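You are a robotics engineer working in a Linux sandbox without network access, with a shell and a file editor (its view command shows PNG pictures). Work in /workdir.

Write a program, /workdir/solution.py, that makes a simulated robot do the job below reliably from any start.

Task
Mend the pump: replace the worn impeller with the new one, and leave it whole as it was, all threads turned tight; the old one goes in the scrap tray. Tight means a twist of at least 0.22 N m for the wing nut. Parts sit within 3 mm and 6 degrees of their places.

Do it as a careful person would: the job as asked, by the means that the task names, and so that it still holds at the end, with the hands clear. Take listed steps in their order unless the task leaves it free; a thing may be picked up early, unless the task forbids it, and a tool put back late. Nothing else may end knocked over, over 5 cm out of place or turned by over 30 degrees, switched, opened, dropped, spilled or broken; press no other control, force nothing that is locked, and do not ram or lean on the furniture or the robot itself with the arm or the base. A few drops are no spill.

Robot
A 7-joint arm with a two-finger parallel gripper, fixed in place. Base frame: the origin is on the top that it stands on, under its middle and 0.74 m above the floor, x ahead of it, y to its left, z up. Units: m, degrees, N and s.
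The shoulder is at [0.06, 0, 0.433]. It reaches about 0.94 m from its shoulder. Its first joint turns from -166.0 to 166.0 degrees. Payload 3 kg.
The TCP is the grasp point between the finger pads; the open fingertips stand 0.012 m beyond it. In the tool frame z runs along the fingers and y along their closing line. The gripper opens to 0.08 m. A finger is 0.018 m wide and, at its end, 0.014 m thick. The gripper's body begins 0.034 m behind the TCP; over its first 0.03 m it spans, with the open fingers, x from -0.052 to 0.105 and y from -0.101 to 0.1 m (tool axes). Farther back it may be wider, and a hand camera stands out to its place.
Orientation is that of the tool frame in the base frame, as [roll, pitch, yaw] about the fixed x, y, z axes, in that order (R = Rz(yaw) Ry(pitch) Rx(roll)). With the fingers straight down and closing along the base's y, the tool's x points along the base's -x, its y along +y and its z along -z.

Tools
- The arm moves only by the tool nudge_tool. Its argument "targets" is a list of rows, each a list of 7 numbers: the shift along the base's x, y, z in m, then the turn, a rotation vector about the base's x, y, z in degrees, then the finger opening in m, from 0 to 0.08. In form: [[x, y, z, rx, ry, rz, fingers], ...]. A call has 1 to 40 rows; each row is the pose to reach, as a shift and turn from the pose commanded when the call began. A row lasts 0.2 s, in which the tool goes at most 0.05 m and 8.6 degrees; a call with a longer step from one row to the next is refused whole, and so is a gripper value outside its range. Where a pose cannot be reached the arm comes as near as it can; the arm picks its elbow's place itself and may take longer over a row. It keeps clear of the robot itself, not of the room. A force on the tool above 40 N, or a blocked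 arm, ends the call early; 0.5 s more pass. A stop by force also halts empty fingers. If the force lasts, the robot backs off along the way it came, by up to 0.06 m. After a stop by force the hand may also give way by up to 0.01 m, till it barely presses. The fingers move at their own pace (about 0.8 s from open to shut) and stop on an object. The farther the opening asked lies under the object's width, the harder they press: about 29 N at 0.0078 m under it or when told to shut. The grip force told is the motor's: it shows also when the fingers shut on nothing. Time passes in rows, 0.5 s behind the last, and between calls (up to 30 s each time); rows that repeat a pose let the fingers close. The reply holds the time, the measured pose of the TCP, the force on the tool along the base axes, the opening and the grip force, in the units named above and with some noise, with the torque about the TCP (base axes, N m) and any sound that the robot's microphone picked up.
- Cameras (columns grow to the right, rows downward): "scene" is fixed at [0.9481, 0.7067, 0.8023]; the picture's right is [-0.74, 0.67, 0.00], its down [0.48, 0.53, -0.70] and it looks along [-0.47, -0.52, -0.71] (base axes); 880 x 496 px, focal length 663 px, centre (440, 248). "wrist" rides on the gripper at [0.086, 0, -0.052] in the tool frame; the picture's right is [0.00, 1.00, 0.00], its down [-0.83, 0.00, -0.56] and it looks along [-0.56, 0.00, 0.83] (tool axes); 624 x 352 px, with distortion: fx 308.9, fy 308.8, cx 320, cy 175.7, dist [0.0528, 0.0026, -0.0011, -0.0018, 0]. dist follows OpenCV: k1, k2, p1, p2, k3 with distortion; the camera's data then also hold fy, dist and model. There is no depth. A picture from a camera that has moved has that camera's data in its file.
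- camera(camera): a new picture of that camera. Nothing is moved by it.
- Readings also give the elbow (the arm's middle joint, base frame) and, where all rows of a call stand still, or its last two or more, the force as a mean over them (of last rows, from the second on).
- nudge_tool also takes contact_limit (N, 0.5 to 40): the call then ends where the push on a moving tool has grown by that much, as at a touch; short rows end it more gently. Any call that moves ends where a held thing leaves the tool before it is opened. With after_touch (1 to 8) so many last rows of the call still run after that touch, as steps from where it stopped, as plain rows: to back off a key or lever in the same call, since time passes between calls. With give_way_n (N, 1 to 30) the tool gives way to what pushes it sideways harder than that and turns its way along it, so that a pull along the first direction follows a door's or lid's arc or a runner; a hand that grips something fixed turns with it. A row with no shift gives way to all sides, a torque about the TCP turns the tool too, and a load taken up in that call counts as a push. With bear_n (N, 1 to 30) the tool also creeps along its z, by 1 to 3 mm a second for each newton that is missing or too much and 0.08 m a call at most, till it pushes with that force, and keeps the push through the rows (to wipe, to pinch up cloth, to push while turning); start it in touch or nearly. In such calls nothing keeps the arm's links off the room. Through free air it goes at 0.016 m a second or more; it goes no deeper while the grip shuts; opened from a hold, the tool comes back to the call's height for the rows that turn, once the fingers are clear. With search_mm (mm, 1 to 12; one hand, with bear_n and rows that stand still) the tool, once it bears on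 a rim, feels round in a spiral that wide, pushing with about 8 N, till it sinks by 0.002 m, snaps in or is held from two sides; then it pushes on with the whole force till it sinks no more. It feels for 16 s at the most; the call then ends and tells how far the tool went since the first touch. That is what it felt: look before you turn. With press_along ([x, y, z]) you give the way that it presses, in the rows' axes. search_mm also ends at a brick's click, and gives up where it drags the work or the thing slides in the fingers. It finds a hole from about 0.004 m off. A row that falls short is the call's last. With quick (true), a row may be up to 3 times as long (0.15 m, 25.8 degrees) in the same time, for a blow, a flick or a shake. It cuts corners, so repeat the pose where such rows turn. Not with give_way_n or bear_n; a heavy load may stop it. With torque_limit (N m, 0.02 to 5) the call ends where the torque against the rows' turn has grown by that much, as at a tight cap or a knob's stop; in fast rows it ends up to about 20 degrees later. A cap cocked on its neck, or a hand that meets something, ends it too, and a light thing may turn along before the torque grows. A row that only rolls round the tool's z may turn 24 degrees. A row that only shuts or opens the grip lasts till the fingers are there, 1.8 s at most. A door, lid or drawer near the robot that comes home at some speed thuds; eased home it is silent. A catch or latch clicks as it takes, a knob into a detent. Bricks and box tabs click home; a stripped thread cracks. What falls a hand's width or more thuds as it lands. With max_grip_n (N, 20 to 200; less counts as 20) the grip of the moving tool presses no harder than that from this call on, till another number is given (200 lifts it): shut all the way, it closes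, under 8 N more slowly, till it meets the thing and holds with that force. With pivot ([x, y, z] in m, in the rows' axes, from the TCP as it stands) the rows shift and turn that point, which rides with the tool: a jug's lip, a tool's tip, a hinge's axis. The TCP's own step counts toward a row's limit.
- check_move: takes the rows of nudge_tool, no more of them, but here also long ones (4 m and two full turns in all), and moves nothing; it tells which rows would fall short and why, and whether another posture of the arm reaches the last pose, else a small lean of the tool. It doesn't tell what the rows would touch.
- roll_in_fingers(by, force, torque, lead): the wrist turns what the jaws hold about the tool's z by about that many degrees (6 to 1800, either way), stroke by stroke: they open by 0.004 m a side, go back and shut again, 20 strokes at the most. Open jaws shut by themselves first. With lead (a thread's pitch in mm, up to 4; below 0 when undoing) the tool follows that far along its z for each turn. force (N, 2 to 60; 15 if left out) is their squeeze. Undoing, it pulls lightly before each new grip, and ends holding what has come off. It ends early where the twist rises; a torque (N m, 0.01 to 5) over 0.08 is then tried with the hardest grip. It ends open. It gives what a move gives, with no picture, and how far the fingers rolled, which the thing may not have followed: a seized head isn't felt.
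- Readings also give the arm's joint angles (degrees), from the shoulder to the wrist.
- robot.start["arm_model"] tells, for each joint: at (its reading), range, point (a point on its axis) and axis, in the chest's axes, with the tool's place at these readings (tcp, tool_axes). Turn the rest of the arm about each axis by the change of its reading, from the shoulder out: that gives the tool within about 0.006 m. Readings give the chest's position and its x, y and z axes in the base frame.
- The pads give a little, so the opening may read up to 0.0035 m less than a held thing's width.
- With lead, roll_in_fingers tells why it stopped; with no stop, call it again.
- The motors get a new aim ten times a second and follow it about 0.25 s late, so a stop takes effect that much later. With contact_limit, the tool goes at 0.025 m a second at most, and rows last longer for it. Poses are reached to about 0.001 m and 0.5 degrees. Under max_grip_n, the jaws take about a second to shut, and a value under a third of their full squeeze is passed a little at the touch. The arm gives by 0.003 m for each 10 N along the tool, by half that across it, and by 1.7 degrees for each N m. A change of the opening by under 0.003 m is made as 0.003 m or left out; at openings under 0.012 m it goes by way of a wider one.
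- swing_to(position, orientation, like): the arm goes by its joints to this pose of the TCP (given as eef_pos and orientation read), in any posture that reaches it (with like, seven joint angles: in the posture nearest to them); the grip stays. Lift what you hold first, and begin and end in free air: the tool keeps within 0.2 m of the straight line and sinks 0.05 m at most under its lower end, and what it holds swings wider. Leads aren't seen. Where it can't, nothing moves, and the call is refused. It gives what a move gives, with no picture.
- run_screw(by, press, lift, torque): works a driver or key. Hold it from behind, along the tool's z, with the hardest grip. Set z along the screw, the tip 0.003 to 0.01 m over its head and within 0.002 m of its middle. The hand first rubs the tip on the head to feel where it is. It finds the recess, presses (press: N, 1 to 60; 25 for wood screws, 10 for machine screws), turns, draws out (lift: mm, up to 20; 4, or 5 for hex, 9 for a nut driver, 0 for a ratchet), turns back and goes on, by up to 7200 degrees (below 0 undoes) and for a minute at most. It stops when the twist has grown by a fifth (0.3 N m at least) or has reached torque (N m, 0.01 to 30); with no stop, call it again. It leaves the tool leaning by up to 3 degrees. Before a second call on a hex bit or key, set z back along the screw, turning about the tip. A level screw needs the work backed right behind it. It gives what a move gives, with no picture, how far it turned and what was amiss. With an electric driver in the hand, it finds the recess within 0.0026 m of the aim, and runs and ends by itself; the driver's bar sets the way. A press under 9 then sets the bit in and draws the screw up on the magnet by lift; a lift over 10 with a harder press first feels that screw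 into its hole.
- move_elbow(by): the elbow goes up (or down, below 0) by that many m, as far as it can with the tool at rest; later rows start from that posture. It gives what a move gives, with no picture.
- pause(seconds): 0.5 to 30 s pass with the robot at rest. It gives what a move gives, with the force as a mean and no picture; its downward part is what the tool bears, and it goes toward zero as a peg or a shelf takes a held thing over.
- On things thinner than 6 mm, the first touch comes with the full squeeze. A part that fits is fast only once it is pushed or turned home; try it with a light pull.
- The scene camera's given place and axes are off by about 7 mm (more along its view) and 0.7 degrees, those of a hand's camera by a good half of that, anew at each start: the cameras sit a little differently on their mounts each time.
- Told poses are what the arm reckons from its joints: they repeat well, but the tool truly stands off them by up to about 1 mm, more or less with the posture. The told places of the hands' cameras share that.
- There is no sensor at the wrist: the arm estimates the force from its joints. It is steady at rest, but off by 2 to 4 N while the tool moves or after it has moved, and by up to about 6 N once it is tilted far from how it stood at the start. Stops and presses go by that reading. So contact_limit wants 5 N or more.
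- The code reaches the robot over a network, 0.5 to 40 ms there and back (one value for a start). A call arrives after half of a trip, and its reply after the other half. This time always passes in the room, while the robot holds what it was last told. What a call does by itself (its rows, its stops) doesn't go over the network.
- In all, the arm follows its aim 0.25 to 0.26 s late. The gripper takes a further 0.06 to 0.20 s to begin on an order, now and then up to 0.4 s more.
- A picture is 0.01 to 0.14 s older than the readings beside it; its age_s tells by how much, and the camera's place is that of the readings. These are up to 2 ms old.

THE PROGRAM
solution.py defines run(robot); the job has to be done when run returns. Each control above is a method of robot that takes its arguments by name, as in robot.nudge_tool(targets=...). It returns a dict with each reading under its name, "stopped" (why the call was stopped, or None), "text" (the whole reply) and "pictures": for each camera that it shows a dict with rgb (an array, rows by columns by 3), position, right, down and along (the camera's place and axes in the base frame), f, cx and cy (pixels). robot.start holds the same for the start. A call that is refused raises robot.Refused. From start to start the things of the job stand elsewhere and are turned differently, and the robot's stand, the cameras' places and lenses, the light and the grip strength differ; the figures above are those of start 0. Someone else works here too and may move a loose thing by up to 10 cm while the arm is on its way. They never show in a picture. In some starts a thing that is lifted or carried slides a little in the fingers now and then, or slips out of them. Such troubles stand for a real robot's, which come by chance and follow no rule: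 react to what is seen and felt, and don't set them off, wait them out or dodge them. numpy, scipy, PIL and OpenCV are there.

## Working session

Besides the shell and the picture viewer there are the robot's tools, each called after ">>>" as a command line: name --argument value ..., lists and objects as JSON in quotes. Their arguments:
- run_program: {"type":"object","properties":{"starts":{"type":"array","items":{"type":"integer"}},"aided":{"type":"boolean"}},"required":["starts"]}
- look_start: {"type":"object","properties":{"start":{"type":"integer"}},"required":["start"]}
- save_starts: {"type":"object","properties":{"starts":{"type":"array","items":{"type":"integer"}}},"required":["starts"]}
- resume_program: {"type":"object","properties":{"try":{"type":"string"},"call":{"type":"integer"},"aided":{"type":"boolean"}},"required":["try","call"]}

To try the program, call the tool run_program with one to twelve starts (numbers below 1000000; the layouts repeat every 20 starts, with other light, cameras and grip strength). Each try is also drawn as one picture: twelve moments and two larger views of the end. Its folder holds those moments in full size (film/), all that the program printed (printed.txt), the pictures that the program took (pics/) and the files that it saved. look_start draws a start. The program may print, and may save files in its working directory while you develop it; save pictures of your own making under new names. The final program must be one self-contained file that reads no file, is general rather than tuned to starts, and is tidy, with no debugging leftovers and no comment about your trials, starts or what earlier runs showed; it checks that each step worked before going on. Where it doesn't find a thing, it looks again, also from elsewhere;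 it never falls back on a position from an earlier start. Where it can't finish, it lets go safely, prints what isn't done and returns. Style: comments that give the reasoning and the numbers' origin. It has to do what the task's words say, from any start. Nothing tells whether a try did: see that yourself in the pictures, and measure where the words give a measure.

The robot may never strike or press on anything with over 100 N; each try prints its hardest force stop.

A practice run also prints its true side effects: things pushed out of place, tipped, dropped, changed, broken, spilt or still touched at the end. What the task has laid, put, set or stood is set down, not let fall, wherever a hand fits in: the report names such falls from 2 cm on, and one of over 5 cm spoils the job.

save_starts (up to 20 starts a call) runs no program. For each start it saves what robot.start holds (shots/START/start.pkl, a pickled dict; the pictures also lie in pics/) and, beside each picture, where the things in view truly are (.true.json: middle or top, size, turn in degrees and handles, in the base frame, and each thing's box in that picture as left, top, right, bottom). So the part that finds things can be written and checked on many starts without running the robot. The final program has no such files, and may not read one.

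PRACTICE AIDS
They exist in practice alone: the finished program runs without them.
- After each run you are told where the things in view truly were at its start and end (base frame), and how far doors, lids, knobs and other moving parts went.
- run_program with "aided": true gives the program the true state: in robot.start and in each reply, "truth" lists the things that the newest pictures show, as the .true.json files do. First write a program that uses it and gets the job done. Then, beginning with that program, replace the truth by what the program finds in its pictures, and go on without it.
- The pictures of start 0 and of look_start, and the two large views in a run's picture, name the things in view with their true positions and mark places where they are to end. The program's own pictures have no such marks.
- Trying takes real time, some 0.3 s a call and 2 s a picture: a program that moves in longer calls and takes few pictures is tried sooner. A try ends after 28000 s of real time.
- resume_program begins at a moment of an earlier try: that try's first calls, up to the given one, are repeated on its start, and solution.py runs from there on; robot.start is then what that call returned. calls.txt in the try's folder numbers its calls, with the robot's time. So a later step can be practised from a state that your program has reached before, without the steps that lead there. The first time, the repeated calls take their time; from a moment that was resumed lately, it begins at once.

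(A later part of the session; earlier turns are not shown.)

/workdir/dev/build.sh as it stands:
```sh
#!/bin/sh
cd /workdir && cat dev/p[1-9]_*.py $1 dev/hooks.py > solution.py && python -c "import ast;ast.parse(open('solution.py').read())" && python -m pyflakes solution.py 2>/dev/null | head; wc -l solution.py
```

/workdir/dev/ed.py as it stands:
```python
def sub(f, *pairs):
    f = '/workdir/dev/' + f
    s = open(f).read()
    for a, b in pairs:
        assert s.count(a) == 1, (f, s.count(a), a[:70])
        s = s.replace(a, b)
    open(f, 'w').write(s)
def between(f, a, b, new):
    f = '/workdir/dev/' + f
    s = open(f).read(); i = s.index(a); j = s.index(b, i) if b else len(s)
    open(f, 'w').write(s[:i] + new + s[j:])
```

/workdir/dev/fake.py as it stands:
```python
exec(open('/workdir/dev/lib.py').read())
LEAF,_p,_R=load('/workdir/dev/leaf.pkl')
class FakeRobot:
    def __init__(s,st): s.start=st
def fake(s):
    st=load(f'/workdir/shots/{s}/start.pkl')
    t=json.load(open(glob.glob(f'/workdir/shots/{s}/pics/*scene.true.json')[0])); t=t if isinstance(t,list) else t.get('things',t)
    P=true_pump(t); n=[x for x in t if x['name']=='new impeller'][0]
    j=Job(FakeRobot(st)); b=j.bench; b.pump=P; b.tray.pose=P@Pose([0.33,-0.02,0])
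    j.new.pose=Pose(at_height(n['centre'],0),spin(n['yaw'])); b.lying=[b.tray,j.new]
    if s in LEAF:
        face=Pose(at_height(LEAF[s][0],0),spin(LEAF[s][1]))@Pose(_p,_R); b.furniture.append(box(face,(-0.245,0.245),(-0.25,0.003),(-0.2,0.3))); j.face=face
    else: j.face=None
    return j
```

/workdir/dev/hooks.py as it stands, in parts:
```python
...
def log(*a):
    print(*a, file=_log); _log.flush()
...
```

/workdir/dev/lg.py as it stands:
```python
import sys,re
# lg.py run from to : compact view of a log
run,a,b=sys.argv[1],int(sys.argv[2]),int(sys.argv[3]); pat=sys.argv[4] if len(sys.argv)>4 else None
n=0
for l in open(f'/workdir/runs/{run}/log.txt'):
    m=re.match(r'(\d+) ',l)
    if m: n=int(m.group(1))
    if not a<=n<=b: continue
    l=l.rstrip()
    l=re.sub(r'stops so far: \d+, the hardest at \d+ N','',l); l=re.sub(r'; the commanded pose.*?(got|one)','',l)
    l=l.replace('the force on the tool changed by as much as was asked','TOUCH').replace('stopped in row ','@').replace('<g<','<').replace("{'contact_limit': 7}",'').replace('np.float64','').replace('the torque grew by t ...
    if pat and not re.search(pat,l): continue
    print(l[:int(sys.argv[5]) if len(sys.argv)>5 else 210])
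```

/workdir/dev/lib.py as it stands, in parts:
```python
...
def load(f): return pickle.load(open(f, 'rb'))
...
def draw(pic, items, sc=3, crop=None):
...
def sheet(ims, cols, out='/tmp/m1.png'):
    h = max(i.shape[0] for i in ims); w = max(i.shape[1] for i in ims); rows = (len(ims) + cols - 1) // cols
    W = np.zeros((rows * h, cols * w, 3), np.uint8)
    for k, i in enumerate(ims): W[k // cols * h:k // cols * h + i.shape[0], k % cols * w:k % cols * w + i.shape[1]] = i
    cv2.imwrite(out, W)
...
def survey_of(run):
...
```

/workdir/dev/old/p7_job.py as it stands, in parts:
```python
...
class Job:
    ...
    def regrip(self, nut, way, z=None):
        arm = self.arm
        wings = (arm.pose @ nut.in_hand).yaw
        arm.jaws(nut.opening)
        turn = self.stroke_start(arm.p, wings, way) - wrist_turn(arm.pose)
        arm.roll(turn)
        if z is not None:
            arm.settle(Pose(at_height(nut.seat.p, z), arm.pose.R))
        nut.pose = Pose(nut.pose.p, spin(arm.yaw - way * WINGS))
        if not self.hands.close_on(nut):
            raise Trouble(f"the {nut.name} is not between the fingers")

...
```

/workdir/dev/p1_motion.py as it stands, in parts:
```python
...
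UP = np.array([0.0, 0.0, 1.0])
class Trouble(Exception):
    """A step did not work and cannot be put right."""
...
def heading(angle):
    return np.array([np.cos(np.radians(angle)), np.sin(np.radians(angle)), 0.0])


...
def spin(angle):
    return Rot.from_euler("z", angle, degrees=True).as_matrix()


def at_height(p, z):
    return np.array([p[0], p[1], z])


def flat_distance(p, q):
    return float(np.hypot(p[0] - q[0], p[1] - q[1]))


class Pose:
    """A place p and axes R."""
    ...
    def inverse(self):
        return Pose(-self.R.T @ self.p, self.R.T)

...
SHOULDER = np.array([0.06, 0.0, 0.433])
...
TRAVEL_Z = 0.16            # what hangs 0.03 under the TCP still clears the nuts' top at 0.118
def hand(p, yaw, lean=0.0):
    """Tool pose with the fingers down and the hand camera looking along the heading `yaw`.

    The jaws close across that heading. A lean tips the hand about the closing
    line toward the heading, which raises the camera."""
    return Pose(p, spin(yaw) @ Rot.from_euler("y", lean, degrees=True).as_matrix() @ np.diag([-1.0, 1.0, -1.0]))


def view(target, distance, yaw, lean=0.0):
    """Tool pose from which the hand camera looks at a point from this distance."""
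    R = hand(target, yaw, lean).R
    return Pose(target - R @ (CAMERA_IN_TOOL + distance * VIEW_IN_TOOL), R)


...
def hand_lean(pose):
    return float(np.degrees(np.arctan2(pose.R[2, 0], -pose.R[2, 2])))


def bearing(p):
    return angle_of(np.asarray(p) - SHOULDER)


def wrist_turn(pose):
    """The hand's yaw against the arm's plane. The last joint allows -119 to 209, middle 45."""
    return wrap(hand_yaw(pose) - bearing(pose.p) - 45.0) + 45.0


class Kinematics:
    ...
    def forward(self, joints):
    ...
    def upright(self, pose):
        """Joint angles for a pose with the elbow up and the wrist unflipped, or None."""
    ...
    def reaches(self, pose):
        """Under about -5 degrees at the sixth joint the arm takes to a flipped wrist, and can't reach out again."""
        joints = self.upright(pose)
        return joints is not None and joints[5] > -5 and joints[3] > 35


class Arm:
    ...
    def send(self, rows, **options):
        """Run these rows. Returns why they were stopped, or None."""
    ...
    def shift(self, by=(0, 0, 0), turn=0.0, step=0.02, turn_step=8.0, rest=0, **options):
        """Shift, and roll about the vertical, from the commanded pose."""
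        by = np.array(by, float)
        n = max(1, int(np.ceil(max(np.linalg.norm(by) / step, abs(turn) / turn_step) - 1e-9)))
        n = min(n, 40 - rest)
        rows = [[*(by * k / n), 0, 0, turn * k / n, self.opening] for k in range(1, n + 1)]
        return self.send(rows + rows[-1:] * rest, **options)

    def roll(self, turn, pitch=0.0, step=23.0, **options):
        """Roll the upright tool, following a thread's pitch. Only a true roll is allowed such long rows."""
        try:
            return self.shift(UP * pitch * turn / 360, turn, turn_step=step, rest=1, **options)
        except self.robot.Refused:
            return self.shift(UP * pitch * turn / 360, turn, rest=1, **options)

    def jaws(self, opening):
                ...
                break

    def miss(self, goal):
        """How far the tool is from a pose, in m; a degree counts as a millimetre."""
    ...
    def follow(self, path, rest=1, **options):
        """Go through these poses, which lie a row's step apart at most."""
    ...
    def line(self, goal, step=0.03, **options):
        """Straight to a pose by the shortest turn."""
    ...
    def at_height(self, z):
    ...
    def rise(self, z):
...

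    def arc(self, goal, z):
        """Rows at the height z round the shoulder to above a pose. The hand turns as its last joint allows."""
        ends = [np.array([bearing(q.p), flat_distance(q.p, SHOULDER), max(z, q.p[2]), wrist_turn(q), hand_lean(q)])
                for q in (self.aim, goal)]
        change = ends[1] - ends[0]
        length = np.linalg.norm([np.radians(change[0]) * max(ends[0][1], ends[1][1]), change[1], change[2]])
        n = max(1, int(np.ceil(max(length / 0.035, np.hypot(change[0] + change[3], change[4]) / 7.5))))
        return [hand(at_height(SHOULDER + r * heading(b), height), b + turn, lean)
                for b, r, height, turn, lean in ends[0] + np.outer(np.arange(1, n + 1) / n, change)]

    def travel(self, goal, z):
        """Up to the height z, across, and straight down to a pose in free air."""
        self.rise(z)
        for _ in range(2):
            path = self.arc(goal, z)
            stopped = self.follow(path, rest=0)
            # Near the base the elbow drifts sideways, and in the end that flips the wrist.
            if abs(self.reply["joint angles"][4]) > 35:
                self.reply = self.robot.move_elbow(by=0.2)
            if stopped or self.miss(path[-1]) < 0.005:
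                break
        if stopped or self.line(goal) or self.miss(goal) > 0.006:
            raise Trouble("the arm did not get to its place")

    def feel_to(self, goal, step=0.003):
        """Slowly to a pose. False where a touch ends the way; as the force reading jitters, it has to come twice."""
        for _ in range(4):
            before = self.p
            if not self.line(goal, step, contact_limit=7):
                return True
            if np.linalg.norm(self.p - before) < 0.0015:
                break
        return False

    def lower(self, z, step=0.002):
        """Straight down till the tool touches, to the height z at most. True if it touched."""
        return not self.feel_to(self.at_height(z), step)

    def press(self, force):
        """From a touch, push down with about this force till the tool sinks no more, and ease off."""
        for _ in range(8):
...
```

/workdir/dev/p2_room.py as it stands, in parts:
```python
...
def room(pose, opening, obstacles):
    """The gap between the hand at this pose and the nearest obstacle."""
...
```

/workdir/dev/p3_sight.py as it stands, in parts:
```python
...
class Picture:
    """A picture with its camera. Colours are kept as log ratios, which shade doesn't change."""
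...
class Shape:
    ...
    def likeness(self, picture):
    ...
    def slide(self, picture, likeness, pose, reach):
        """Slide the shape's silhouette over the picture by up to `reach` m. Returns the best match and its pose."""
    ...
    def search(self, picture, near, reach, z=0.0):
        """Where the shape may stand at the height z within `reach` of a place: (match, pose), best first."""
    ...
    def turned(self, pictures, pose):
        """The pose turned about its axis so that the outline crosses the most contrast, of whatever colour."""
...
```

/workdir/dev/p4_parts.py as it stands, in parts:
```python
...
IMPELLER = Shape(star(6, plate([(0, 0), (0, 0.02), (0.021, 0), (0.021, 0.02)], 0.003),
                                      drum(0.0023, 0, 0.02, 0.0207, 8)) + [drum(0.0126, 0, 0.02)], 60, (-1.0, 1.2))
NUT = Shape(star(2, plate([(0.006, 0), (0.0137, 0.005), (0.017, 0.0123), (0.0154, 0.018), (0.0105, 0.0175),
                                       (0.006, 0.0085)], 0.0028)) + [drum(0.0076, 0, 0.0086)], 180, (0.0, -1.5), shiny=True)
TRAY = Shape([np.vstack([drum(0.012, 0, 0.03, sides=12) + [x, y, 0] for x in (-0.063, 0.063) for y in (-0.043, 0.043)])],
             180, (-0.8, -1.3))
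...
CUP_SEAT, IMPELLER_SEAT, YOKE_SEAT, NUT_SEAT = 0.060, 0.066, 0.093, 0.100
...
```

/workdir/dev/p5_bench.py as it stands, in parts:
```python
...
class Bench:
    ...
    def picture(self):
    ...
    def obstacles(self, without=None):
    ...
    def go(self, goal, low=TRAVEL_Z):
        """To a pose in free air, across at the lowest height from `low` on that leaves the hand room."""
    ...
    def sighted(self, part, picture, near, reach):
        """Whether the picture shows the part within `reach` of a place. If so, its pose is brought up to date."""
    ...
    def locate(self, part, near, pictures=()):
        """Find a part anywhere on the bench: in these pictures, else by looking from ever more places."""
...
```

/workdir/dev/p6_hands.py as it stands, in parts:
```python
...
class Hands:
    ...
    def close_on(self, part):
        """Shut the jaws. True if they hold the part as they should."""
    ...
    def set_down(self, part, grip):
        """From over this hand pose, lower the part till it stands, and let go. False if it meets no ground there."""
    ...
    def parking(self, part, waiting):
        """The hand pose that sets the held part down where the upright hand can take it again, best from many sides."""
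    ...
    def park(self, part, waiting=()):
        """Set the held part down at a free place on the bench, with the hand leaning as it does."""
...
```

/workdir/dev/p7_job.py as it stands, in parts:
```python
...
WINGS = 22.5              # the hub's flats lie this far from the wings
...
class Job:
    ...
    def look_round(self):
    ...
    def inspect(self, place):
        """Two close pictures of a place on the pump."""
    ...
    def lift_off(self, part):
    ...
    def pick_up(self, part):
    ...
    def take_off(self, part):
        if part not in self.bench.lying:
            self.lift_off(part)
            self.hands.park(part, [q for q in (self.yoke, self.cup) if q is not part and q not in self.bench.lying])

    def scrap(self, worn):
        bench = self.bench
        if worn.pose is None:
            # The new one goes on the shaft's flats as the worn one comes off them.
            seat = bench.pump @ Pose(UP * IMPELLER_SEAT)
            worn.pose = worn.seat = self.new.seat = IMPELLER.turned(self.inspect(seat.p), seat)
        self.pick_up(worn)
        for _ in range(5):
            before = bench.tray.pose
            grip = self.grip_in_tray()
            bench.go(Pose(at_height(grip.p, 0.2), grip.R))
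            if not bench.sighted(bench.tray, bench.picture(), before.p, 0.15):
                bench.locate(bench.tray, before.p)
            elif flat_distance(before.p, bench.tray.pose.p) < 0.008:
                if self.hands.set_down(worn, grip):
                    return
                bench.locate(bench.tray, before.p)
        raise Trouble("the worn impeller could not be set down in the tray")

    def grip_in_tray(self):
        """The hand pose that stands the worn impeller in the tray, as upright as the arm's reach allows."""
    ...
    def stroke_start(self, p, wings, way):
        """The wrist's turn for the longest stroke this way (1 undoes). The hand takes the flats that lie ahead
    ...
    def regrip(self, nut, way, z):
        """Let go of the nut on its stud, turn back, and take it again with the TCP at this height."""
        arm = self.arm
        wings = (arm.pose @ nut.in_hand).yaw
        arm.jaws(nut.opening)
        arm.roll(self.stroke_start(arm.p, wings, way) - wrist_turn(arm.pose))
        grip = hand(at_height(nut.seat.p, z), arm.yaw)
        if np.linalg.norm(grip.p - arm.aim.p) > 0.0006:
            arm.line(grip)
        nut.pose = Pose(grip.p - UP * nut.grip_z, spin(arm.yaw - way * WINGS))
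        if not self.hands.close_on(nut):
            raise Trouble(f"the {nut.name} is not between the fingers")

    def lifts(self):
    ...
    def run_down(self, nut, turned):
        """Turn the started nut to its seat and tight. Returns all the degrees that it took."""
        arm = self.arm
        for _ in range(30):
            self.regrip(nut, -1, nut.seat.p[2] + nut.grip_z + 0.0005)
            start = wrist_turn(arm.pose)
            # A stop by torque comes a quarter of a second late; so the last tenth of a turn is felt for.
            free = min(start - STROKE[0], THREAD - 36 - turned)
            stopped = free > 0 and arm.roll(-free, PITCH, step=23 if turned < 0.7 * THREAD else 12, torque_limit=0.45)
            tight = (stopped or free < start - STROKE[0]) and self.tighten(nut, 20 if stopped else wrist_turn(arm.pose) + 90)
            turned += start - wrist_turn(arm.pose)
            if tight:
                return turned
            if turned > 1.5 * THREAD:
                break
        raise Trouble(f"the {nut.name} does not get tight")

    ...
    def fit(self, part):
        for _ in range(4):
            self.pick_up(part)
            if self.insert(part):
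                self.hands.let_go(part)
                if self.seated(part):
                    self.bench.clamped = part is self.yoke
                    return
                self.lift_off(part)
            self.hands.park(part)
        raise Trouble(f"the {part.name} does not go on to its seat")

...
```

```bash
cd /workdir/dev; python lg.py 015_start26 296 325 '' 230; python pm.py /tmp/m1.png 2 1 ../runs/015_start26/c0305.pkl $(ls ../runs/015_start26/c030[6-9].pkl | head -1)
```

```text
296 476s travel<go<scrap [550.2, 600.2, 200.0] y141.0 l0 F [0, 1, -1] T -0.03 w44.9 j [61, -7, 60, -87]
297 477s travel<go<scrap [549.7, 600.4, 200.1] y140.9 l0 F [0, 1, -1] T -0.04 w44.9 j [61, -7, 60, -87]
298 PIC scrap worn impelle(549, 601, 193) y-69.0 t0
299 479s rise<travel<look_from_above<locate [548.9, 600.2, 329.8] y140.8 l0 F [1, 1, 0] T -0.03 w44.9 j [57, -7, 72, -87]
300 482s travel<look_from_above<locate<scrap [417.4, 455.1, 369.0] y52.0 l-0 F [0, 2, -1] T -0.02 w44.9 j [116, 0, 54, 0]
301 483s travel<look_from_above<locate<scrap [417.2, 455.4, 368.5] y52.1 l-0 F [0, 2, -1] T -0.02 w44.9 j [116, 0, 54, 0]
302 PIC look_from_above<locate<scrap worn impelle(418, 456, 361) y-158.0 t0
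   >> locate ('scrap tray', '[541.5, 608.6, 0.0] y44.8')
303 486s travel<go<scrap [552.2, 598.2, 199.8] y140.6 l0 F [0, 1, 0] T -0.04 w44.9 j [60, -8, 60, -86]
304 487s travel<go<scrap [552.1, 598.0, 200.1] y140.5 l0 F [0, 1, 0] T -0.05 w44.9 j [60, -8, 60, -86]
305 PIC scrap worn impelle(552, 599, 193) y-70.0 t0
306 490s rise<travel<look_from_above<locate [552.1, 597.4, 329.8] y140.5 l0 F [0, 0, 0] T 0.0 w44.9 j [56, -8, 73, -86]
307 493s travel<look_from_above<locate<scrap [418.5, 453.5, 368.2] y51.8 l0 F [-1, 0, -1] T 0.03 w44.9 j [116, 0, 54, 0]
308 494s travel<look_from_above<locate<scrap [418.4, 454.1, 368.2] y51.7 l0 F [0, -1, -2] T 0.04 w44.9 j [116, 0, 54, 0]
309 PIC look_from_above<locate<scrap worn impelle(419, 455, 361) y-158.0 t0
   >> locate ('scrap tray', '[541.9, 609.1, 0.0] y44.9')
310 497s travel<go<scrap [552.2, 598.7, 199.4] y140.6 l0 F [1, 0, 1] T 0.04 w44.9 j [60, -10, 60, -85]
311 498s travel<go<scrap [552.1, 598.4, 199.7] y140.5 l0 F [0, 0, 1] T 0.03 w44.9 j [61, -9, 60, -85]
312 PIC scrap
313 500s rise<travel<look_from_above<locate [552.5, 598.8, 330.6] y140.5 l0 F [1, 1, 1] T -0.03 w44.9 j [56, -9, 73, -86]
314 503s travel<look_from_above<locate<scrap [419.4, 453.9, 368.5] y51.7 l-0 F [0, 1, 1] T 0.15 w44.9 j [116, 0, 54, 0]
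315 504s travel<look_from_above<locate<scrap [419.4, 454.0, 368.3] y51.8 l-0 F [0, 1, 1] T 0.12 w44.9 j [116, 0, 54, 0]
316 PIC look_from_above<locate<scrap worn impelle(420, 455, 361) y-158.0 t0
   >> locate ('scrap tray', '[541.7, 609.2, 0.0] y44.7')
317 508s travel<go<scrap [552.2, 598.7, 199.4] y140.6 l0 F [0, 1, -1] T 0.04 w44.9 j [60, -11, 60, -85]
318 508s travel<go<scrap [552.2, 598.6, 200.1] y140.5 l0 F [0, 1, -1] T 0.08 w44.9 j [60, -11, 61, -85]
319 PIC scrap
320 511s rise<travel<look_from_above<locate [552.7, 598.1, 329.4] y140.5 l0 F [0, 1, 0] T 0.01 w44.9 j [56, -10, 73, -85]
321 514s travel<look_from_above<locate<scrap [418.7, 453.9, 368.7] y51.5 l-0 F [-1, 0, 1] T -0.07 w44.9 j [117, 0, 54, 0]
322 515s travel<look_from_above<locate<scrap [418.8, 454.2, 368.6] y51.7 l-0 F [-1, 0, 1] T -0.04 w44.9 j [116, 0, 54, 0]
323 PIC look_from_above<locate<scrap worn impelle(419, 455, 362) y-158.0 t0
   >> locate ('scrap tray', '[541.9, 608.9, 0.0] y44.7')
324 518s travel<go<scrap [552.9, 598.8, 201.2] y140.7 l0 F [0, 0, 1] T -0.07 w44.9 j [60, -13, 60, -84]
325 519s travel<go<scrap [552.6, 598.5, 200.2] y140.5 l0 F [-1, 0, 1] T 0.01 w44.9 j [61, -13, 60, -84]
```

```bash
cd /workdir/dev; python lg.py 015_start35 312 345 '' 200
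```

```text
312 513s feel_to<lower<set_down<scrap [49.3, -794.0, 23.2] y59.2 l8 F [0, 1, 2] T -0.02 w44.9 j [39, -1, 48, -147]  @4: TOUCH
313 514s jaws<let_go<set_down<scrap [49.1, -794.0, 23.0] y59.2 l8 F [0, 1, 2] T -0.01 w53.9 j [39, -1, 48, -147]
314 515s rise<let_go<set_down<scrap [49.3, -793.8, 73.6] y59.2 l8 F [1, 1, 0] T -0.08 w53.9 j [52, -2, 45, -147]
315 517s jaws<take<pick_up<fit [49.2, -794.0, 73.4] y59.2 l8 F [1, 2, 0] T -0.11 w79.9 j [52, -2, 45, -147]
316 518s rise<travel<go<watch [49.1, -793.9, 159.4] y59.2 l8 F [2, 0, 0] T 0.02 w79.9 j [61, -2, 48, -147]
317 522s travel<go<watch<take [71.9, -225.8, 160.1] y83.0 l-24 F [1, 0, 0] T 0.16 w79.9 j [170, 6, 33, -177]
318 524s travel<go<watch<take [71.1, -226.9, 73.0] y83.5 l-24 F [1, 0, 1] T 0.23 w79.9 j [164, 3, 15, -176]
319 PIC watch<take<pick_up
   >> watch ('new impeller', False, '[64.7, -230.5, 0.0] y53.2')
320 525s jaws<take<pick_up<fit [71.3, -226.4, 73.4] y83.6 l-24 F [1, 1, 1] T 0.21 w79.9 j [164, 3, 15, -175]
321 526s travel<go<watch<take [64.7, -230.1, 73.1] y83.1 l-24 F [1, 1, 1] T 0.13 w79.9 j [163, 2, 16, -176]
322 527s travel<go<watch<take [64.7, -230.4, 73.1] y83.0 l-24 F [2, 0, 1] T 0.19 w79.9 j [163, 2, 16, -176]
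323 PIC watch<take<pick_up
   >> watch ('new impeller', True, '[64.5, -230.5, 0.0] y53.1')
324 528s jaws<take<pick_up<fit [64.7, -230.4, 73.1] y83.0 l-24 F [2, 0, 1] T 0.18 w55.9 j [163, 2, 16, -176]
325 533s feel_to<take<pick_up<fit [64.7, -230.8, 23.4] y83.0 l-24 F [1, 0, 3] T 0.17 w55.9 j [158, 1, 9, -176] 
326 534s jaws<close_on<take<pick_up [64.7, -230.8, 23.4] y83.1 l-24 F [1, 0, 3] T 0.17 w45.0 j [158, 1, 9, -176]
327 534s jaws<close_on<take<pick_up [64.7, -230.8, 23.4] y83.1 l-24 F [1, 0, 3] T 0.17 w44.7 j [158, 1, 9, -176]
   >> close_on ('new impeller', True, '[64.5, -230.5, 0.0] y53.1', [9.3, 0.0, 21.5])
328 537s rise<travel<go<park [64.4, -230.2, 161.1] y83.1 l-24 F [1, 1, -1] T -0.03 w44.7 j [169, 4, 34, -177]
329 544s travel<go<park<take [182.0, -476.8, 159.7] y-146.2 l-24 F [0, 2, 0] T -0.01 w44.7 j [104, 164, -32, -81]  out of reach, approached as far as the arm can: row 32 (row 32: joint 5, 6 at its end
330 545s travel<go<park<take [181.7, -476.3, 159.7] y-146.2 l-24 F [1, 1, 0] T -0.14 w44.7 j [104, 164, -32, -81] {'by': 0.2} out of reach, approached as far as the arm can: row 1
331 546s travel<go<park<take [181.9, -475.9, 159.4] y-147.2 l-24 F [1, 1, 1] T -0.05 w44.7 j [104, 164, -32, -80]  out of reach, approached as far as the arm can: row 1 (row 1: joint 5, 6 at its end (
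332 546s travel<go<park<take [181.7, -476.0, 159.5] y-147.2 l-24 F [1, 1, 1] T -0.07 w44.7 j [104, 164, -32, -80] {'by': 0.2} out of reach, approached as far as the arm can: row 1
333 547s travel<go<park<take [181.8, -476.2, 158.4] y-147.8 l-24 F [0, 0, 1] T -0.14 w44.7 j [104, 164, -32, -79]  out of reach, approached as far as the arm can: row 1 (row 1: joint 5, 6 at its end (
334 PIC park<take<pick_up new impeller(181, -477, 143) y-57.0 t1 worn impelle(49, -795, 14) y-151.0 t0
335 549s set_down<park<take<pick_up [185.8, -480.2, 41.8] y-150.7 l-24 F [0, 1, 0] T -0.08 w44.7 j [94, 146, -31, -57]
336 552s feel_to<lower<set_down<park [185.2, -480.9, 25.9] y-150.6 l-24 F [1, 0, 3] T -0.12 w44.7 j [93, 146, -30, -56]  @11: TOUCH
337 553s feel_to<lower<set_down<park [185.4, -480.8, 25.9] y-150.6 l-24 F [0, 1, 2] T -0.03 w44.7 j [93, 146, -30, -56]  @3: TOUCH
338 554s jaws<let_go<set_down<park [185.4, -480.8, 25.8] y-150.6 l-24 F [0, 0, 2] T -0.04 w59.7 j [93, 146, -30, -56]
339 555s rise<let_go<set_down<park [185.5, -480.4, 75.7] y-150.6 l-24 F [1, 0, 0] T -0.06 w59.7 j [98, 145, -33, -57]
   >> park ('new impeller', '[185.2, -480.9, 0.0] y179.4')
340 556s jaws<take<pick_up<fit [185.5, -480.5, 75.6] y-150.6 l-24 F [1, 0, 1] T 0.01 w79.7 j [98, 145, -33, -57]
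341 557s rise<travel<go<watch [185.3, -480.7, 106.8] y-150.6 l-24 F [1, 0, 0] T -0.15 w79.7 j [98, 163, -32, -73]
342 562s travel<go<watch<take [185.3, -479.5, 106.4] y-20.2 l-7 F [2, 0, 0] T -0.07 w79.7 j [102, 144, -32, -209]  out of reach, approached as far as the arm can: row 19 (row 19: joint 6, 7 at its end
343 562s travel<go<watch<take [185.2, -479.4, 106.2] y-20.2 l-7 F [2, 1, 0] T -0.07 w79.7 j [102, 144, -32, -208] {'by': 0.2} out of reach, approached as far as the arm can: row 1
344 563s travel<go<watch<take [185.0, -478.8, 106.0] y-18.7 l-7 F [2, 0, 1] T -0.21 w79.7 j [102, 143, -32, -209]  out of reach, approached as far as the arm can: row 1 (row 1: joint 6, 7 at its end (
345 564s travel<go<watch<take [185.1, -478.7, 106.0] y-18.7 l-7 F [2, 0, 1] T -0.21 w79.7 j [102, 143, -32, -209] {'by': 0.2} out of reach, approached as far as the arm can: row 1
```

View /tmp/m1.png

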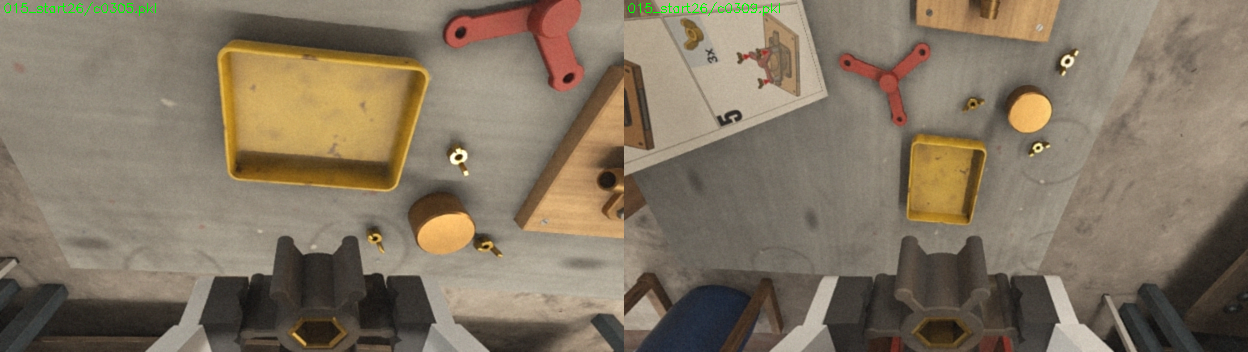

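```bash
cd /workdir/dev; cat > /tmp/t1.py <<'E'
exec(open('/workdir/dev/lib.py').read())
m,w,P,q,pics,ds,share=survey_of('015_start26')
print('white',w, P.p, P.yaw)
ims=[]
for n in (305,309):
    d=load(f'/workdir/runs/015_start26/c{n:04d}.pkl'); pic=Picture(d['pic'],m,w)
    pose=Pose([0.5417,0.609,0],spin(44.8))
    s,p=TRAY.slide(pic,TRAY.likeness(pic),pose,0.004); print(s,p.p)
    print([(round(s,2),p.p.round(3),round(p.yaw)) for s,p in TRAY.search(pic,pose.p,0.15)])
    p2,sh=TRAY.fit([pic],p); print(p2.p,p2.yaw,sh)
    ims.append(draw(pic,[(TRAY,p2)],sc=1)); L=TRAY.likeness(pic); ims.append(cv2.cvtColor((L*200).astype(np.uint8),cv2.COLOR_GRAY2BGR))
    print(L[100:130,290:330].mean(), pic.red[100:130,290:330].mean(), pic.blue[100:130,290:330].mean())
sheet(ims,2)
E
python /tmp/t1.py
```

```text
white [ 0.0669136  -0.11949205] [0.29  0.389 0.   ] 45.000000000000014
0.7548117637634277 [5.37009013e-01 6.07495984e-01 1.38777878e-17]
[(0.75, array([0.537, 0.607, 0.   ]), 42)]
[5.37684167e-01 6.11403097e-01 1.38777878e-17] 45.070736727787704 0.49666666666666665
0.43362787 0.116868846 -0.40547922
0.8928753137588501 [5.39220527e-01 6.08448475e-01 1.38777878e-17]
[(0.89, array([0.539, 0.608, 0.   ]), 42)]
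[5.41825126e-01 6.09019917e-01 1.38777878e-17] 44.94158536041665 0.695364238410596
0.0077500264 -0.0046112346 -0.00025873384
```

```bash
cd /workdir/runs; for r in $(grep -l 'SLIPPED\|left the tool' */log.txt); do echo "== $r"; grep -B4 -A0 -m1 'left the tool' $r | sed 's/stops so far[^N]*N//' | cut -c1-190; done
```

```text
== 013_start0/log.txt
478 747s settle<take<fit [676.7, 124.5, 27.4] y-169.0 l-0 F [0, -1, -2] T 0.19 w74.9 j [100, -10, 25, -172]  
479 748s settle<take<fit [676.0, 125.0, 28.3] y-169.0 l0 F [0, -2, -1] T 0.14 w74.9 j [100, -10, 24, -173]  
480 749s jaws<close_on<g<take [676.0, 125.0, 28.3] y-169.0 l0 F [0, -2, 0] T 0.15 w57.8 j [100, -10, 24, -173]  
   >> close_on ('cup', True, '[676.2, 124.8, 0.0] y-18.9', [0.0, 0.0, 28.3])
481 751s rise<travel<go<insert [675.3, 124.6, 117.4] y-169.0 l0 F [1, -2, -2] T 0.15 w0.0 j [107, -8, 30, -174]   stopped in row 4: the held thing left the tool; the commanded pose is now th
== 014_start0/log.txt
91 136s lifts<unscrew<lift_off<take_off [528.2, 197.6, 123.5] y157.8 l-0 F [0, 0, -3] T 0.06 w14.2 j [132, -20, 19, -120] 
92 137s lifts<unscrew<lift_off<take_off [528.2, 197.4, 120.4] y157.8 l-0 F [0, 0, -2] T 0.02 w14.2 j [132, -20, 19, -120] 
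93 142s draw_off<unscrew<lift_off<take_off [528.3, 197.4, 155.7] y157.8 l-0 F [1, -1, -3] T 0.0 w14.2 j [134, -17, 23, -122] {'contact_limit': 30}
94 142s rise<travel<go<park [528.2, 197.6, 160.0] y157.8 l-0 F [0, -1, -3] T 0.01 w14.2 j [134, -17, 23, -122] 
95 144s travel<go<park<take_off [680.5, 204.5, 159.8] y153.6 l-1 F [-1, -2, 0] T -0.03 w0.0 j [101, -14, 39, -126]  heard: thud stopped in row 5: the held thing left the tool; the commanded 
== 014_start5/log.txt
   >> close_on ('first wing nut', True, '[528.2, 97.9, 105.8] y-55.5', [0.1, 0.0, 14.0])
89 134s roll<unscrew<lift_off<take_off [528.5, 97.8, 120.0] y147.0 l0 F [-1, 0, 0] T 0.03 w14.3 j [137, -31, 17, -112] 
90 135s lifts<unscrew<lift_off<take_off [528.6, 97.7, 123.0] y146.9 l0 F [0, 2, -1] T -0.07 w14.3 j [137, -31, 17, -112] 
91 136s lifts<unscrew<lift_off<take_off [528.4, 97.7, 120.4] y146.8 l0 F [2, 1, 1] T 0.02 w14.3 j [137, -31, 17, -112] 
92 138s draw_off<unscrew<lift_off<take_off [528.2, 98.0, 137.0] y146.9 l0 F [-1, 0, 0] T 0.04 w0.0 j [138, -29, 19, -113] {'contact_limit': 30} stopped in row 9: the held thing left the tool
== 015_start23/log.txt
161 253s lifts<unscrew<lift_off<take_off [381.4, 147.6, 122.9] y159.7 l-0 F [-1, 0, -1] T 0.1 w14.3 j [157, -49, 6, -98] 
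162 254s lifts<unscrew<lift_off<take_off [381.5, 147.7, 120.7] y159.8 l-0 F [-1, 0, 0] T 0.15 w14.3 j [157, -50, 6, -97] 
163 258s draw_off<unscrew<lift_off<take_off [381.5, 147.1, 155.6] y159.8 l-0 F [-1, -1, 0] T 0.01 w14.3 j [161, -34, 10, -110] {'contact_limit': 30}
164 259s rise<travel<go<park [381.0, 147.1, 159.3] y159.7 l-0 F [-1, 0, 0] T 0.09 w14.3 j [161, -32, 10, -112] 
165 262s travel<go<park<take_off [665.2, 19.8, 159.7] y136.8 l0 F [0, 1, 0] T 0.16 w0.0 j [113, -23, 34, -119]  heard: thud stopped in row 11: the held thing left the tool; the commanded pos
== 015_start25/log.txt
93 141s rise<travel<go<park [528.5, 98.0, 160.1] y146.8 l-0 F [1, 0, -1] T 0.04 w14.3 j [138, -36, 24, -109] 
94 143s travel<go<park<take_off [680.4, 69.4, 159.9] y141.4 l0 F [0, 0, 1] T -0.11 w14.3 j [108, -33, 39, -114] 
95 144s travel<go<park<take_off [680.1, 69.5, 159.9] y141.4 l-0 F [0, 0, 0] T -0.08 w14.3 j [108, -33, 39, -114] 
96 PIC wrist picture<park<take_off wing nut(679, 70, 155) y-61.0 t0
97 146s set_down<park<take_off [680.1, 70.2, 32.0] y141.4 l-0 F [1, 0, 0] T -0.05 w0.0 j [99, -39, 30, -110]  stopped in row 6: the held thing left the tool; the commanded pose is now the me
```

```bash
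cd /workdir/runs; for r in 013_start0 014_start0 014_start5 015_start23 015_start25; do echo "== $r"; grep -A8 -m1 'left the tool' $r/log.txt | grep 'PIC\|>>' | cut -c1-250; done; cd ../dev; cat > /tmp/t1.py <<'E'
exec(open('/workdir/dev/fake.py').read())
j=fake(15); a=j.arm; K=a.kinematics
a.aim=hand([0.0644,-0.2302,0.161],83,-24); goal=hand([0.182,-0.4768,0.16],-146.2,-24)
import time
for z in (0.16,0.21,0.26,0.31):
    t=time.time(); r=[K.upright(q) for q in a.arc(goal,z)[::2]]
    print(z,[None if q is None else (int(q[4]),int(q[5])) for q in r],round(time.time()-t,2))
E
python /tmp/t1.py
```

```text
== 013_start0
== 014_start0
   >> SLIPPED
100 PIC wrist picture<look_from_above<locate<find_again wing nut(663, 205, 9) y-49.0 t0
   >> locate ('first wing nut', '[663.6, 204.4, 0.0] y130.9')
   >> find_again ('first wing nut', '[663.6, 204.4, 0.0] y130.9')
== 014_start5
   >> SLIPPED
97 PIC wrist picture<look_from_above<locate<find_again wing nut(529, 98, 115) y-53.0 t0
   >> locate ('first wing nut', '[467.8, -11.8, 0.0] y175.3')
   >> find_again ('first wing nut', '[467.8, -11.8, 0.0] y175.3')
== 015_start23
   >> SLIPPED
170 PIC wrist picture<look_from_above<locate<find_again wing nut(630, 134, 9) y-54.0 t0 wing nut(630, 49, 9) y-63.0 t0
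   >> locate ('second wing nut', '[630.4, 47.7, 0.0] y114.7')
   >> find_again ('second wing nut', '[630.4, 47.7, 0.0] y114.7')
== 015_start25
   >> SLIPPED
102 PIC wrist picture<look_from_above<locate<find_again wing nut(680, 70, 9) y-61.0 t0
   >> locate ('first wing nut', '[680.3, 70.2, 0.0] y118.7')
   >> find_again ('first wing nut', '[680.3, 70.2, 0.0] y118.7')
0.16 [(9, 34), (18, 34), (26, 32), (35, 30), (43, 25), (43, 15), None, (12, -8), (2, -17), (-2, -24), (0, -27), (0, -24), (-2, -18), (-10, -9), (-20, 2), (-25, 14)] 0.01
0.21 [(9, 46), (18, 45), (27, 44), (36, 42), (46, 39), (57, 35), (70, 32), None, None, (-9, -14), (-6, -17), (4, -15), (-5, -10), (-24, -1), (-35, 11), (-33, 22)] 0.02
0.26 [(8, 57), (16, 56), (24, 55), (33, 53), (41, 49), (50, 45), (59, 40), (68, 33), (77, 25), (82, 16), (72, 0), (-69, 0), (-67, 8), (-58, 16), (-47, 23), (-37, 31)] 0.02
0.31 [(7, 68), (14, 67), (22, 65), (29, 63), (36, 59), (43, 54), (50, 47), (54, 38), (56, 27), (49, 15), (26, 6), (-26, 6), (-47, 14), (-50, 24), (-45, 32), (-37, 40)] 0.02
```

```bash
cd /workdir/dev; cp -r . /tmp/dev_backup_015 2>/dev/null; python - <<'E'
exec(open('ed.py').read())
between('p1_motion.py','    def arc(self, goal, z):','    def feel_to','''    def arc(self, goal, z):
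        """Rows at the height z round the shoulder to above a pose. The hand turns as its last joint allows,
        and upright if it turns far: a lean toward the forearm's line would flip the wrist."""
        ends = np.array([[bearing(q.p), flat_distance(q.p, SHOULDER), max(z, q.p[2]), wrist_turn(q), hand_lean(q)]
                         for q in (self.aim, goal)])
        if abs(ends[1, 3] - ends[0, 3]) > 45 and np.abs(ends[:, 4]).max() > 2:
            ends = (ends[0] + np.outer([0, 0.15, 0.85, 1], ends[1] - ends[0])) * [[1, 1, 1, 1, k] for k in (1, 0, 0, 1)]
        path = []
        for first, change in zip(ends, np.diff(ends, axis=0)):
            length = np.linalg.norm([np.radians(change[0]) * ends[:, 1].max(), change[1], change[2]])
            n = max(1, int(np.ceil(max(length / 0.035, np.hypot(change[0] + change[3], change[4]) / 7.5))))
            path += [hand(at_height(SHOULDER + r * heading(b), height), b + turn, lean)
                     for b, r, height, turn, lean in first + np.outer(np.arange(1, n + 1) / n, change)]
        return path

    def unflip(self):
        """Wind a flipped wrist back, high over the bench: the fifth joint first, with the sixth kept bent."""
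        self.rise(0.3)
        now, out = np.array(self.reply["joint angles"]), bearing(self.p)
        goal = self.kinematics.upright(hand(at_height(SHOULDER + 0.45 * heading(out), 0.35), out + 45))
        between = np.r_[goal[:5], -25, goal[6]]
        offset = self.kinematics.forward(now)[0].inverse() @ self.aim
        self.follow([self.kinematics.forward(joints)[0] @ offset
                     for joints in (*np.linspace(now, between, 70), *np.linspace(between, goal, 16))])

    def travel(self, goal, z):
        """Up to the height z, across, and straight down to a pose in free air."""
        self.rise(z)
        for _ in range(3):
            path = self.arc(goal, z)
            stopped = self.follow(path, rest=0)
            # Near the base the elbow drifts sideways, and in the end that flips the wrist.
            if abs(self.reply["joint angles"][4]) > 35:
                self.reply = self.robot.move_elbow(by=0.2)
            if abs(self.reply["joint angles"][4]) > 110 and not stopped:
                self.unflip()
            elif stopped or self.miss(path[-1]) < 0.005:
                break
        if stopped or self.line(goal) or self.miss(goal) > 0.006:
            raise Trouble("the arm did not get to its place")

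''')
sub('p7_job.py',
('''            before = bench.tray.pose
            grip = self.grip_in_tray()
            bench.go(Pose(at_height(grip.p, 0.2), grip.R))
            if not bench.sighted(bench.tray, bench.picture(), before.p, 0.15):
                bench.locate(bench.tray, before.p)
            elif flat_distance(before.p, bench.tray.pose.p) < 0.008:
                if self.hands.set_down(worn, grip):
                    return
                bench.locate(bench.tray, before.p)
''','''            before = bench.tray.pose
            grip = self.grip_in_tray()
            over = Pose(at_height(grip.p, 0.2), grip.R)
            bench.go(over)
            bench.locate(bench.tray, before.p, [bench.picture()])
            if flat_distance(before.p, bench.tray.pose.p) < 0.008:
                bench.go(over)
                if self.hands.set_down(worn, grip):
                    return
'''),
('''        arm.jaws(nut.opening)
        arm.roll(self.stroke_start(arm.p, wings, way) - wrist_turn(arm.pose))
        grip = hand(at_height(nut.seat.p, z), arm.yaw)
        if np.linalg.norm(grip.p - arm.aim.p) > 0.0006:
            arm.line(grip)
        nut.pose = Pose(grip.p - UP * nut.grip_z, spin(arm.yaw - way * WINGS))
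        if not self.hands.close_on(nut):
            raise Trouble(f"the {nut.name} is not between the fingers")
''','''        grip = hand(at_height(nut.seat.p, z), bearing(nut.seat.p) + self.stroke_start(nut.seat.p, wings, way))
        nut.pose = Pose(grip.p - UP * nut.grip_z, spin(wings))
        for lift in (0.004, 0.024):   # the fingertips pass over the yoke, or if that fails over the wings too
            arm.jaws(nut.opening)
            arm.line(arm.at_height(z + lift), rest=0)
            stopped = arm.roll(wrist_turn(grip) - wrist_turn(arm.aim)) or arm.line(grip, 0.005)
            nut.pose = Pose(nut.pose.p, spin(arm.yaw - way * WINGS))
            if not stopped and self.hands.close_on(nut):
                return
        raise Trouble(f"the {nut.name} is not between the fingers")
'''),
('''nut.seat.p[2] + nut.grip_z + 0.0005)''','''nut.seat.p[2] + nut.grip_z + 0.0012)'''),
('''        if part not in self.bench.lying:
            self.lift_off(part)
            self.hands.park(part, [q for q in (self.yoke, self.cup) if q is not part and q not in self.bench.lying])
''','''        self.pick_up(part)
        self.hands.park(part, [q for q in (self.yoke, self.cup) if q is not part and q not in self.bench.lying])
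'''))
sub('p7_job.py',("        nut.pose = Pose(grip.p - UP * nut.grip_z, spin(wings))\n        for lift","        for lift"),
("nut.pose = Pose(nut.pose.p, spin(arm.yaw - way * WINGS))","nut.pose = Pose(grip.p - UP * nut.grip_z, spin(arm.yaw - way * WINGS))"))
E
cat > /tmp/t1.py <<'E'
exec(open('/workdir/dev/fake.py').read())
j=fake(15); a=j.arm; K=a.kinematics
a.aim=hand([0.0644,-0.2302,0.161],83,-24); goal=hand([0.182,-0.4768,0.16],-146.2,-24)
for z in (0.16,0.21):
    r=[K.upright(q) for q in a.arc(goal,z)[::2]]
    print(z,[None if q is None else (int(q[4]),int(q[5])) for q in r])
print(K.range)
E
python /tmp/t1.py; cat /tmp/t2.py
```

```text
0.16 [None, None, None, None, None, (0, 5), (0, 6), (0, 8), (0, 9), (0, 10), (0, 12), (0, 13), (0, 14), (0, 16), (-4, 13), (-13, 8), (-22, 10)]
0.21 [None, None, None, None, None, None, (0, 18), (0, 18), (0, 19), (0, 20), (0, 20), (0, 21), (0, 22), (0, 23), (-5, 20), (-19, 16), (-30, 19)]
[[-164.  164.]
 [ -99.   99.]
 [-164.  164.]
 [   6.  174.]
 [-164.  164.]
 [ -33.  179.]
 [-209.  119.]]
exec(open('/workdir/dev/fake.py').read())
import time
ims=[]
for s in range(20):
    j=fake(s); b=j.bench; P=b.pump; H=j.hands
    im=np.full((260,360,3),255,np.uint8); f=lambda p:tuple(int(v) for v in (P.inverse()(p)[:2]*[500,-500]+[130,100]))
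    cv2.rectangle(im,f(P([-0.1,-0.07,0])),f(P([0.1,0.07,0])),(0,100,200)); cv2.rectangle(im,f(P([0.255,-0.075,0])),f(P([0.405,0.035,0])),(0,200,200))
    cv2.line(im,f(P([-0.3,0.165,0])),f(P([0.5,0.165,0])),(0,0,0))
    if j.face: cv2.line(im,f(j.face([-0.21,0,0])),f(j.face([0.21,0,0])),(99,99,99))
    cv2.circle(im,f(j.new.pose.p),11,(255,0,0),-1); t0=time.time(); note=[]
    parts=[*j.nuts,j.yoke,j.cup]
    def put(p,wait,col):
        p.in_hand=Pose([0,0,p.grip_z])
        g=H.parking(p,wait); p.pose=Pose(at_height(g.p,0),spin(hand_yaw(g)-list(p.yaws)[0])); b.lying.append(p); cv2.circle(im,f(p.pose.p),int(p.shape.radius*500),col,2)
    for k,p in enumerate(parts):
        if p is j.yoke: b.clamped=False
        put(p,[q for q in (j.yoke,j.cup) if q is not p and q not in b.lying],([(0,150,0)]*3+[(0,0,255),(0,128,255)])[k])
    ob=b.obstacles(without=j.new); g=H.true_grip(j.new,ob)
    if g is None:
        try: g,o=H.any_grip(j.new,ob); note.append('any: lean %.0f open %.3f room %.3f'%(hand_lean(g),o,room(g,o,ob)))
        except Trouble: note.append('NO GRIP')
    b.lying.remove(j.new); put(j.new,(),(255,0,0)); ok=0; y0=j.new.pose.yaw
    for y in (-10,0,10):
        j.new.pose=Pose(j.new.pose.p,spin(y0+y)); ok+=H.true_grip(j.new,b.obstacles(without=j.new)) is not None
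    b.lying.remove(j.new)
    try: g=j.grip_in_tray(); note.append('tray lean %.0f'%hand_lean(g))
    except Trouble: note.append('NO TRAY')
    print(s,'regrasp ok',ok,'/6',[H.true_grip(p,b.obstacles(without=p)) is not None for p in parts].count(False),'untrue',note,'%.1fs'%(time.time()-t0))
    cv2.putText(im,str(s),(5,250),0,0.6,(0,0,0)); ims.append(im)
sheet(ims,5)
```

```bash
cd /workdir/dev; python - <<'E'
exec(open('ed.py').read())
sub('p1_motion.py',('''            ends = (ends[0] + np.outer([0, 0.15, 0.85, 1], ends[1] - ends[0])) * [[1, 1, 1, 1, k] for k in (1, 0, 0, 1)]
''','''            ends = ends[[0, 0, 1, 1]]
            ends[1:3, 1], ends[1:3, 4] = np.clip(ends[1:3, 1], 0.4, 0.72), 0
'''))
E
python /tmp/t1.py
```

```text
0.16 [(4, 30), (2, 21), (0, 12), (0, 13), (0, 13), (0, 14), (0, 14), (0, 15), (0, 15), (0, 16), (0, 16), (0, 17), (0, 17), (0, 18), (0, 18), (0, 19), (0, 19), (0, 20), (-7, 17), (-20, 15)]
0.21 [(4, 41), (2, 31), (0, 21), (0, 21), (0, 21), (0, 22), (0, 22), (0, 23), (0, 23), (0, 23), (0, 24), (0, 24), (0, 24), (0, 25), (0, 25), (0, 26), (0, 26), (0, 27), (-8, 24), (-26, 22)]
[[-164.  164.]
 [ -99.   99.]
 [-164.  164.]
 [   6.  174.]
 [-164.  164.]
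 [ -33.  179.]
 [-209.  119.]]
```

```bash
cd /workdir/dev; cat > x_drop.py <<'E'


def run(robot):
    job = Job(robot); job.look_round()
    arm, bench, hands = job.arm, job.bench, job.hands
    rng = np.random.default_rng(int(abs(bench.pump.p[0] * 1e7)) % 100000)
    def views(tag, part, place):
        arm.jaws(0.08); arm.rise(0.2)
        log('   >> DROP', tag, part.name, np.round(place * 1000).tolist(), 'pumpframe', np.round(bench.pump.inverse()(place) * 1000).tolist())
        for turn in (0, 90, 170):
            pose = view(at_height(place, 0.03), 0.25, bearing(place) + turn, 20)
            if arm.kinematics.reaches(pose) and room(pose, 0.08, bench.obstacles()) > 0.01:
                bench.go(pose, pose.p[2]); bench.picture()
        log('   >> END')
    def over_seat(part):
        arm.carrying = False
        arm.line(arm.at_height(arm.aim.p[2] + rng.uniform(0.012, 0.045)), 0.004)
        z = arm.p.copy(); last = arm.pose @ part.in_hand
        arm.jaws(part.width + 0.004); arm.shift(rest=3)
        views('seat', part, z)
    def mid_path(part, goal, back=False):
        arm.carrying = False
        arm.rise(TRAVEL_Z); path = arm.arc(goal, TRAVEL_Z)
        far = [k for k, q in enumerate(path) if flat_distance(q.p, bench.pump.p) < 0.14] or [0]
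        k = far[rng.integers(len(far))] if rng.random() < 0.75 else rng.integers(len(path))
        k = max(k - 1, 0)
        rows = [[*(q.p - arm.aim.p), *Rot.from_matrix(q.R @ arm.aim.R.T).as_rotvec(degrees=True), 0.0 if i < k else min(part.width + 0.012, 0.08)] for i, q in enumerate(path)][:k + 4]
        arm.opening = rows[-1][-1] = min(part.width + 0.012, 0.08)
        arm.send(rows + rows[-1:] * 3); part.in_hand = None
        views('path', part, path[min(k + 1, len(path) - 1)].p)
    draw_off = job.draw_off
    seat = bench.pump @ Pose(UP * IMPELLER_SEAT)
    for part in (*job.nuts, job.yoke, job.cup, job.worn):
        try:
            if part is job.worn:
                part.pose = part.seat = job.new.seat = IMPELLER.turned(job.inspect(seat.p), seat)
            job.draw_off = lambda part: None
            job.lift_off(part)
            job.draw_off = draw_off
            if rng.random() < 0.5:
                over_seat(part)
                part.pose = Pose(part.seat.p + UP * 0.006 * (part.shape is NUT), (part.pose if part.shape is not NUT else part.seat).R)
                t = [t for t in robot.truth if t['name'].split()[-1] in part.name and flat_distance(t['centre'], part.seat.p) < 0.02 and t['centre'][2] > 0.06 and ('cup' in t['name']) == (part is job.cup)]
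                if not t or t[0]['tilt'] > 10: continue
                if part.shape is NUT: part.pose = Pose(at_height(part.seat.p, t[0]['centre'][2] - 0.009), spin(t[0]['yaw']))
                job.lift_off(part)
            else:
                draw_off(part)
            goal = job.grip_in_tray() if part is job.worn else hands.parking(part, [q for q in (job.yoke, job.cup) if q is not part])
            mid_path(part, goal)
        except Trouble as e:
            log('   >> TROUBLE', e); part.in_hand = None; arm.jaws(0.08); arm.rise(0.2)
    arm.rise(0.25)
E
./build.sh dev/x_drop.py
```

```text
1538 solution.py
```

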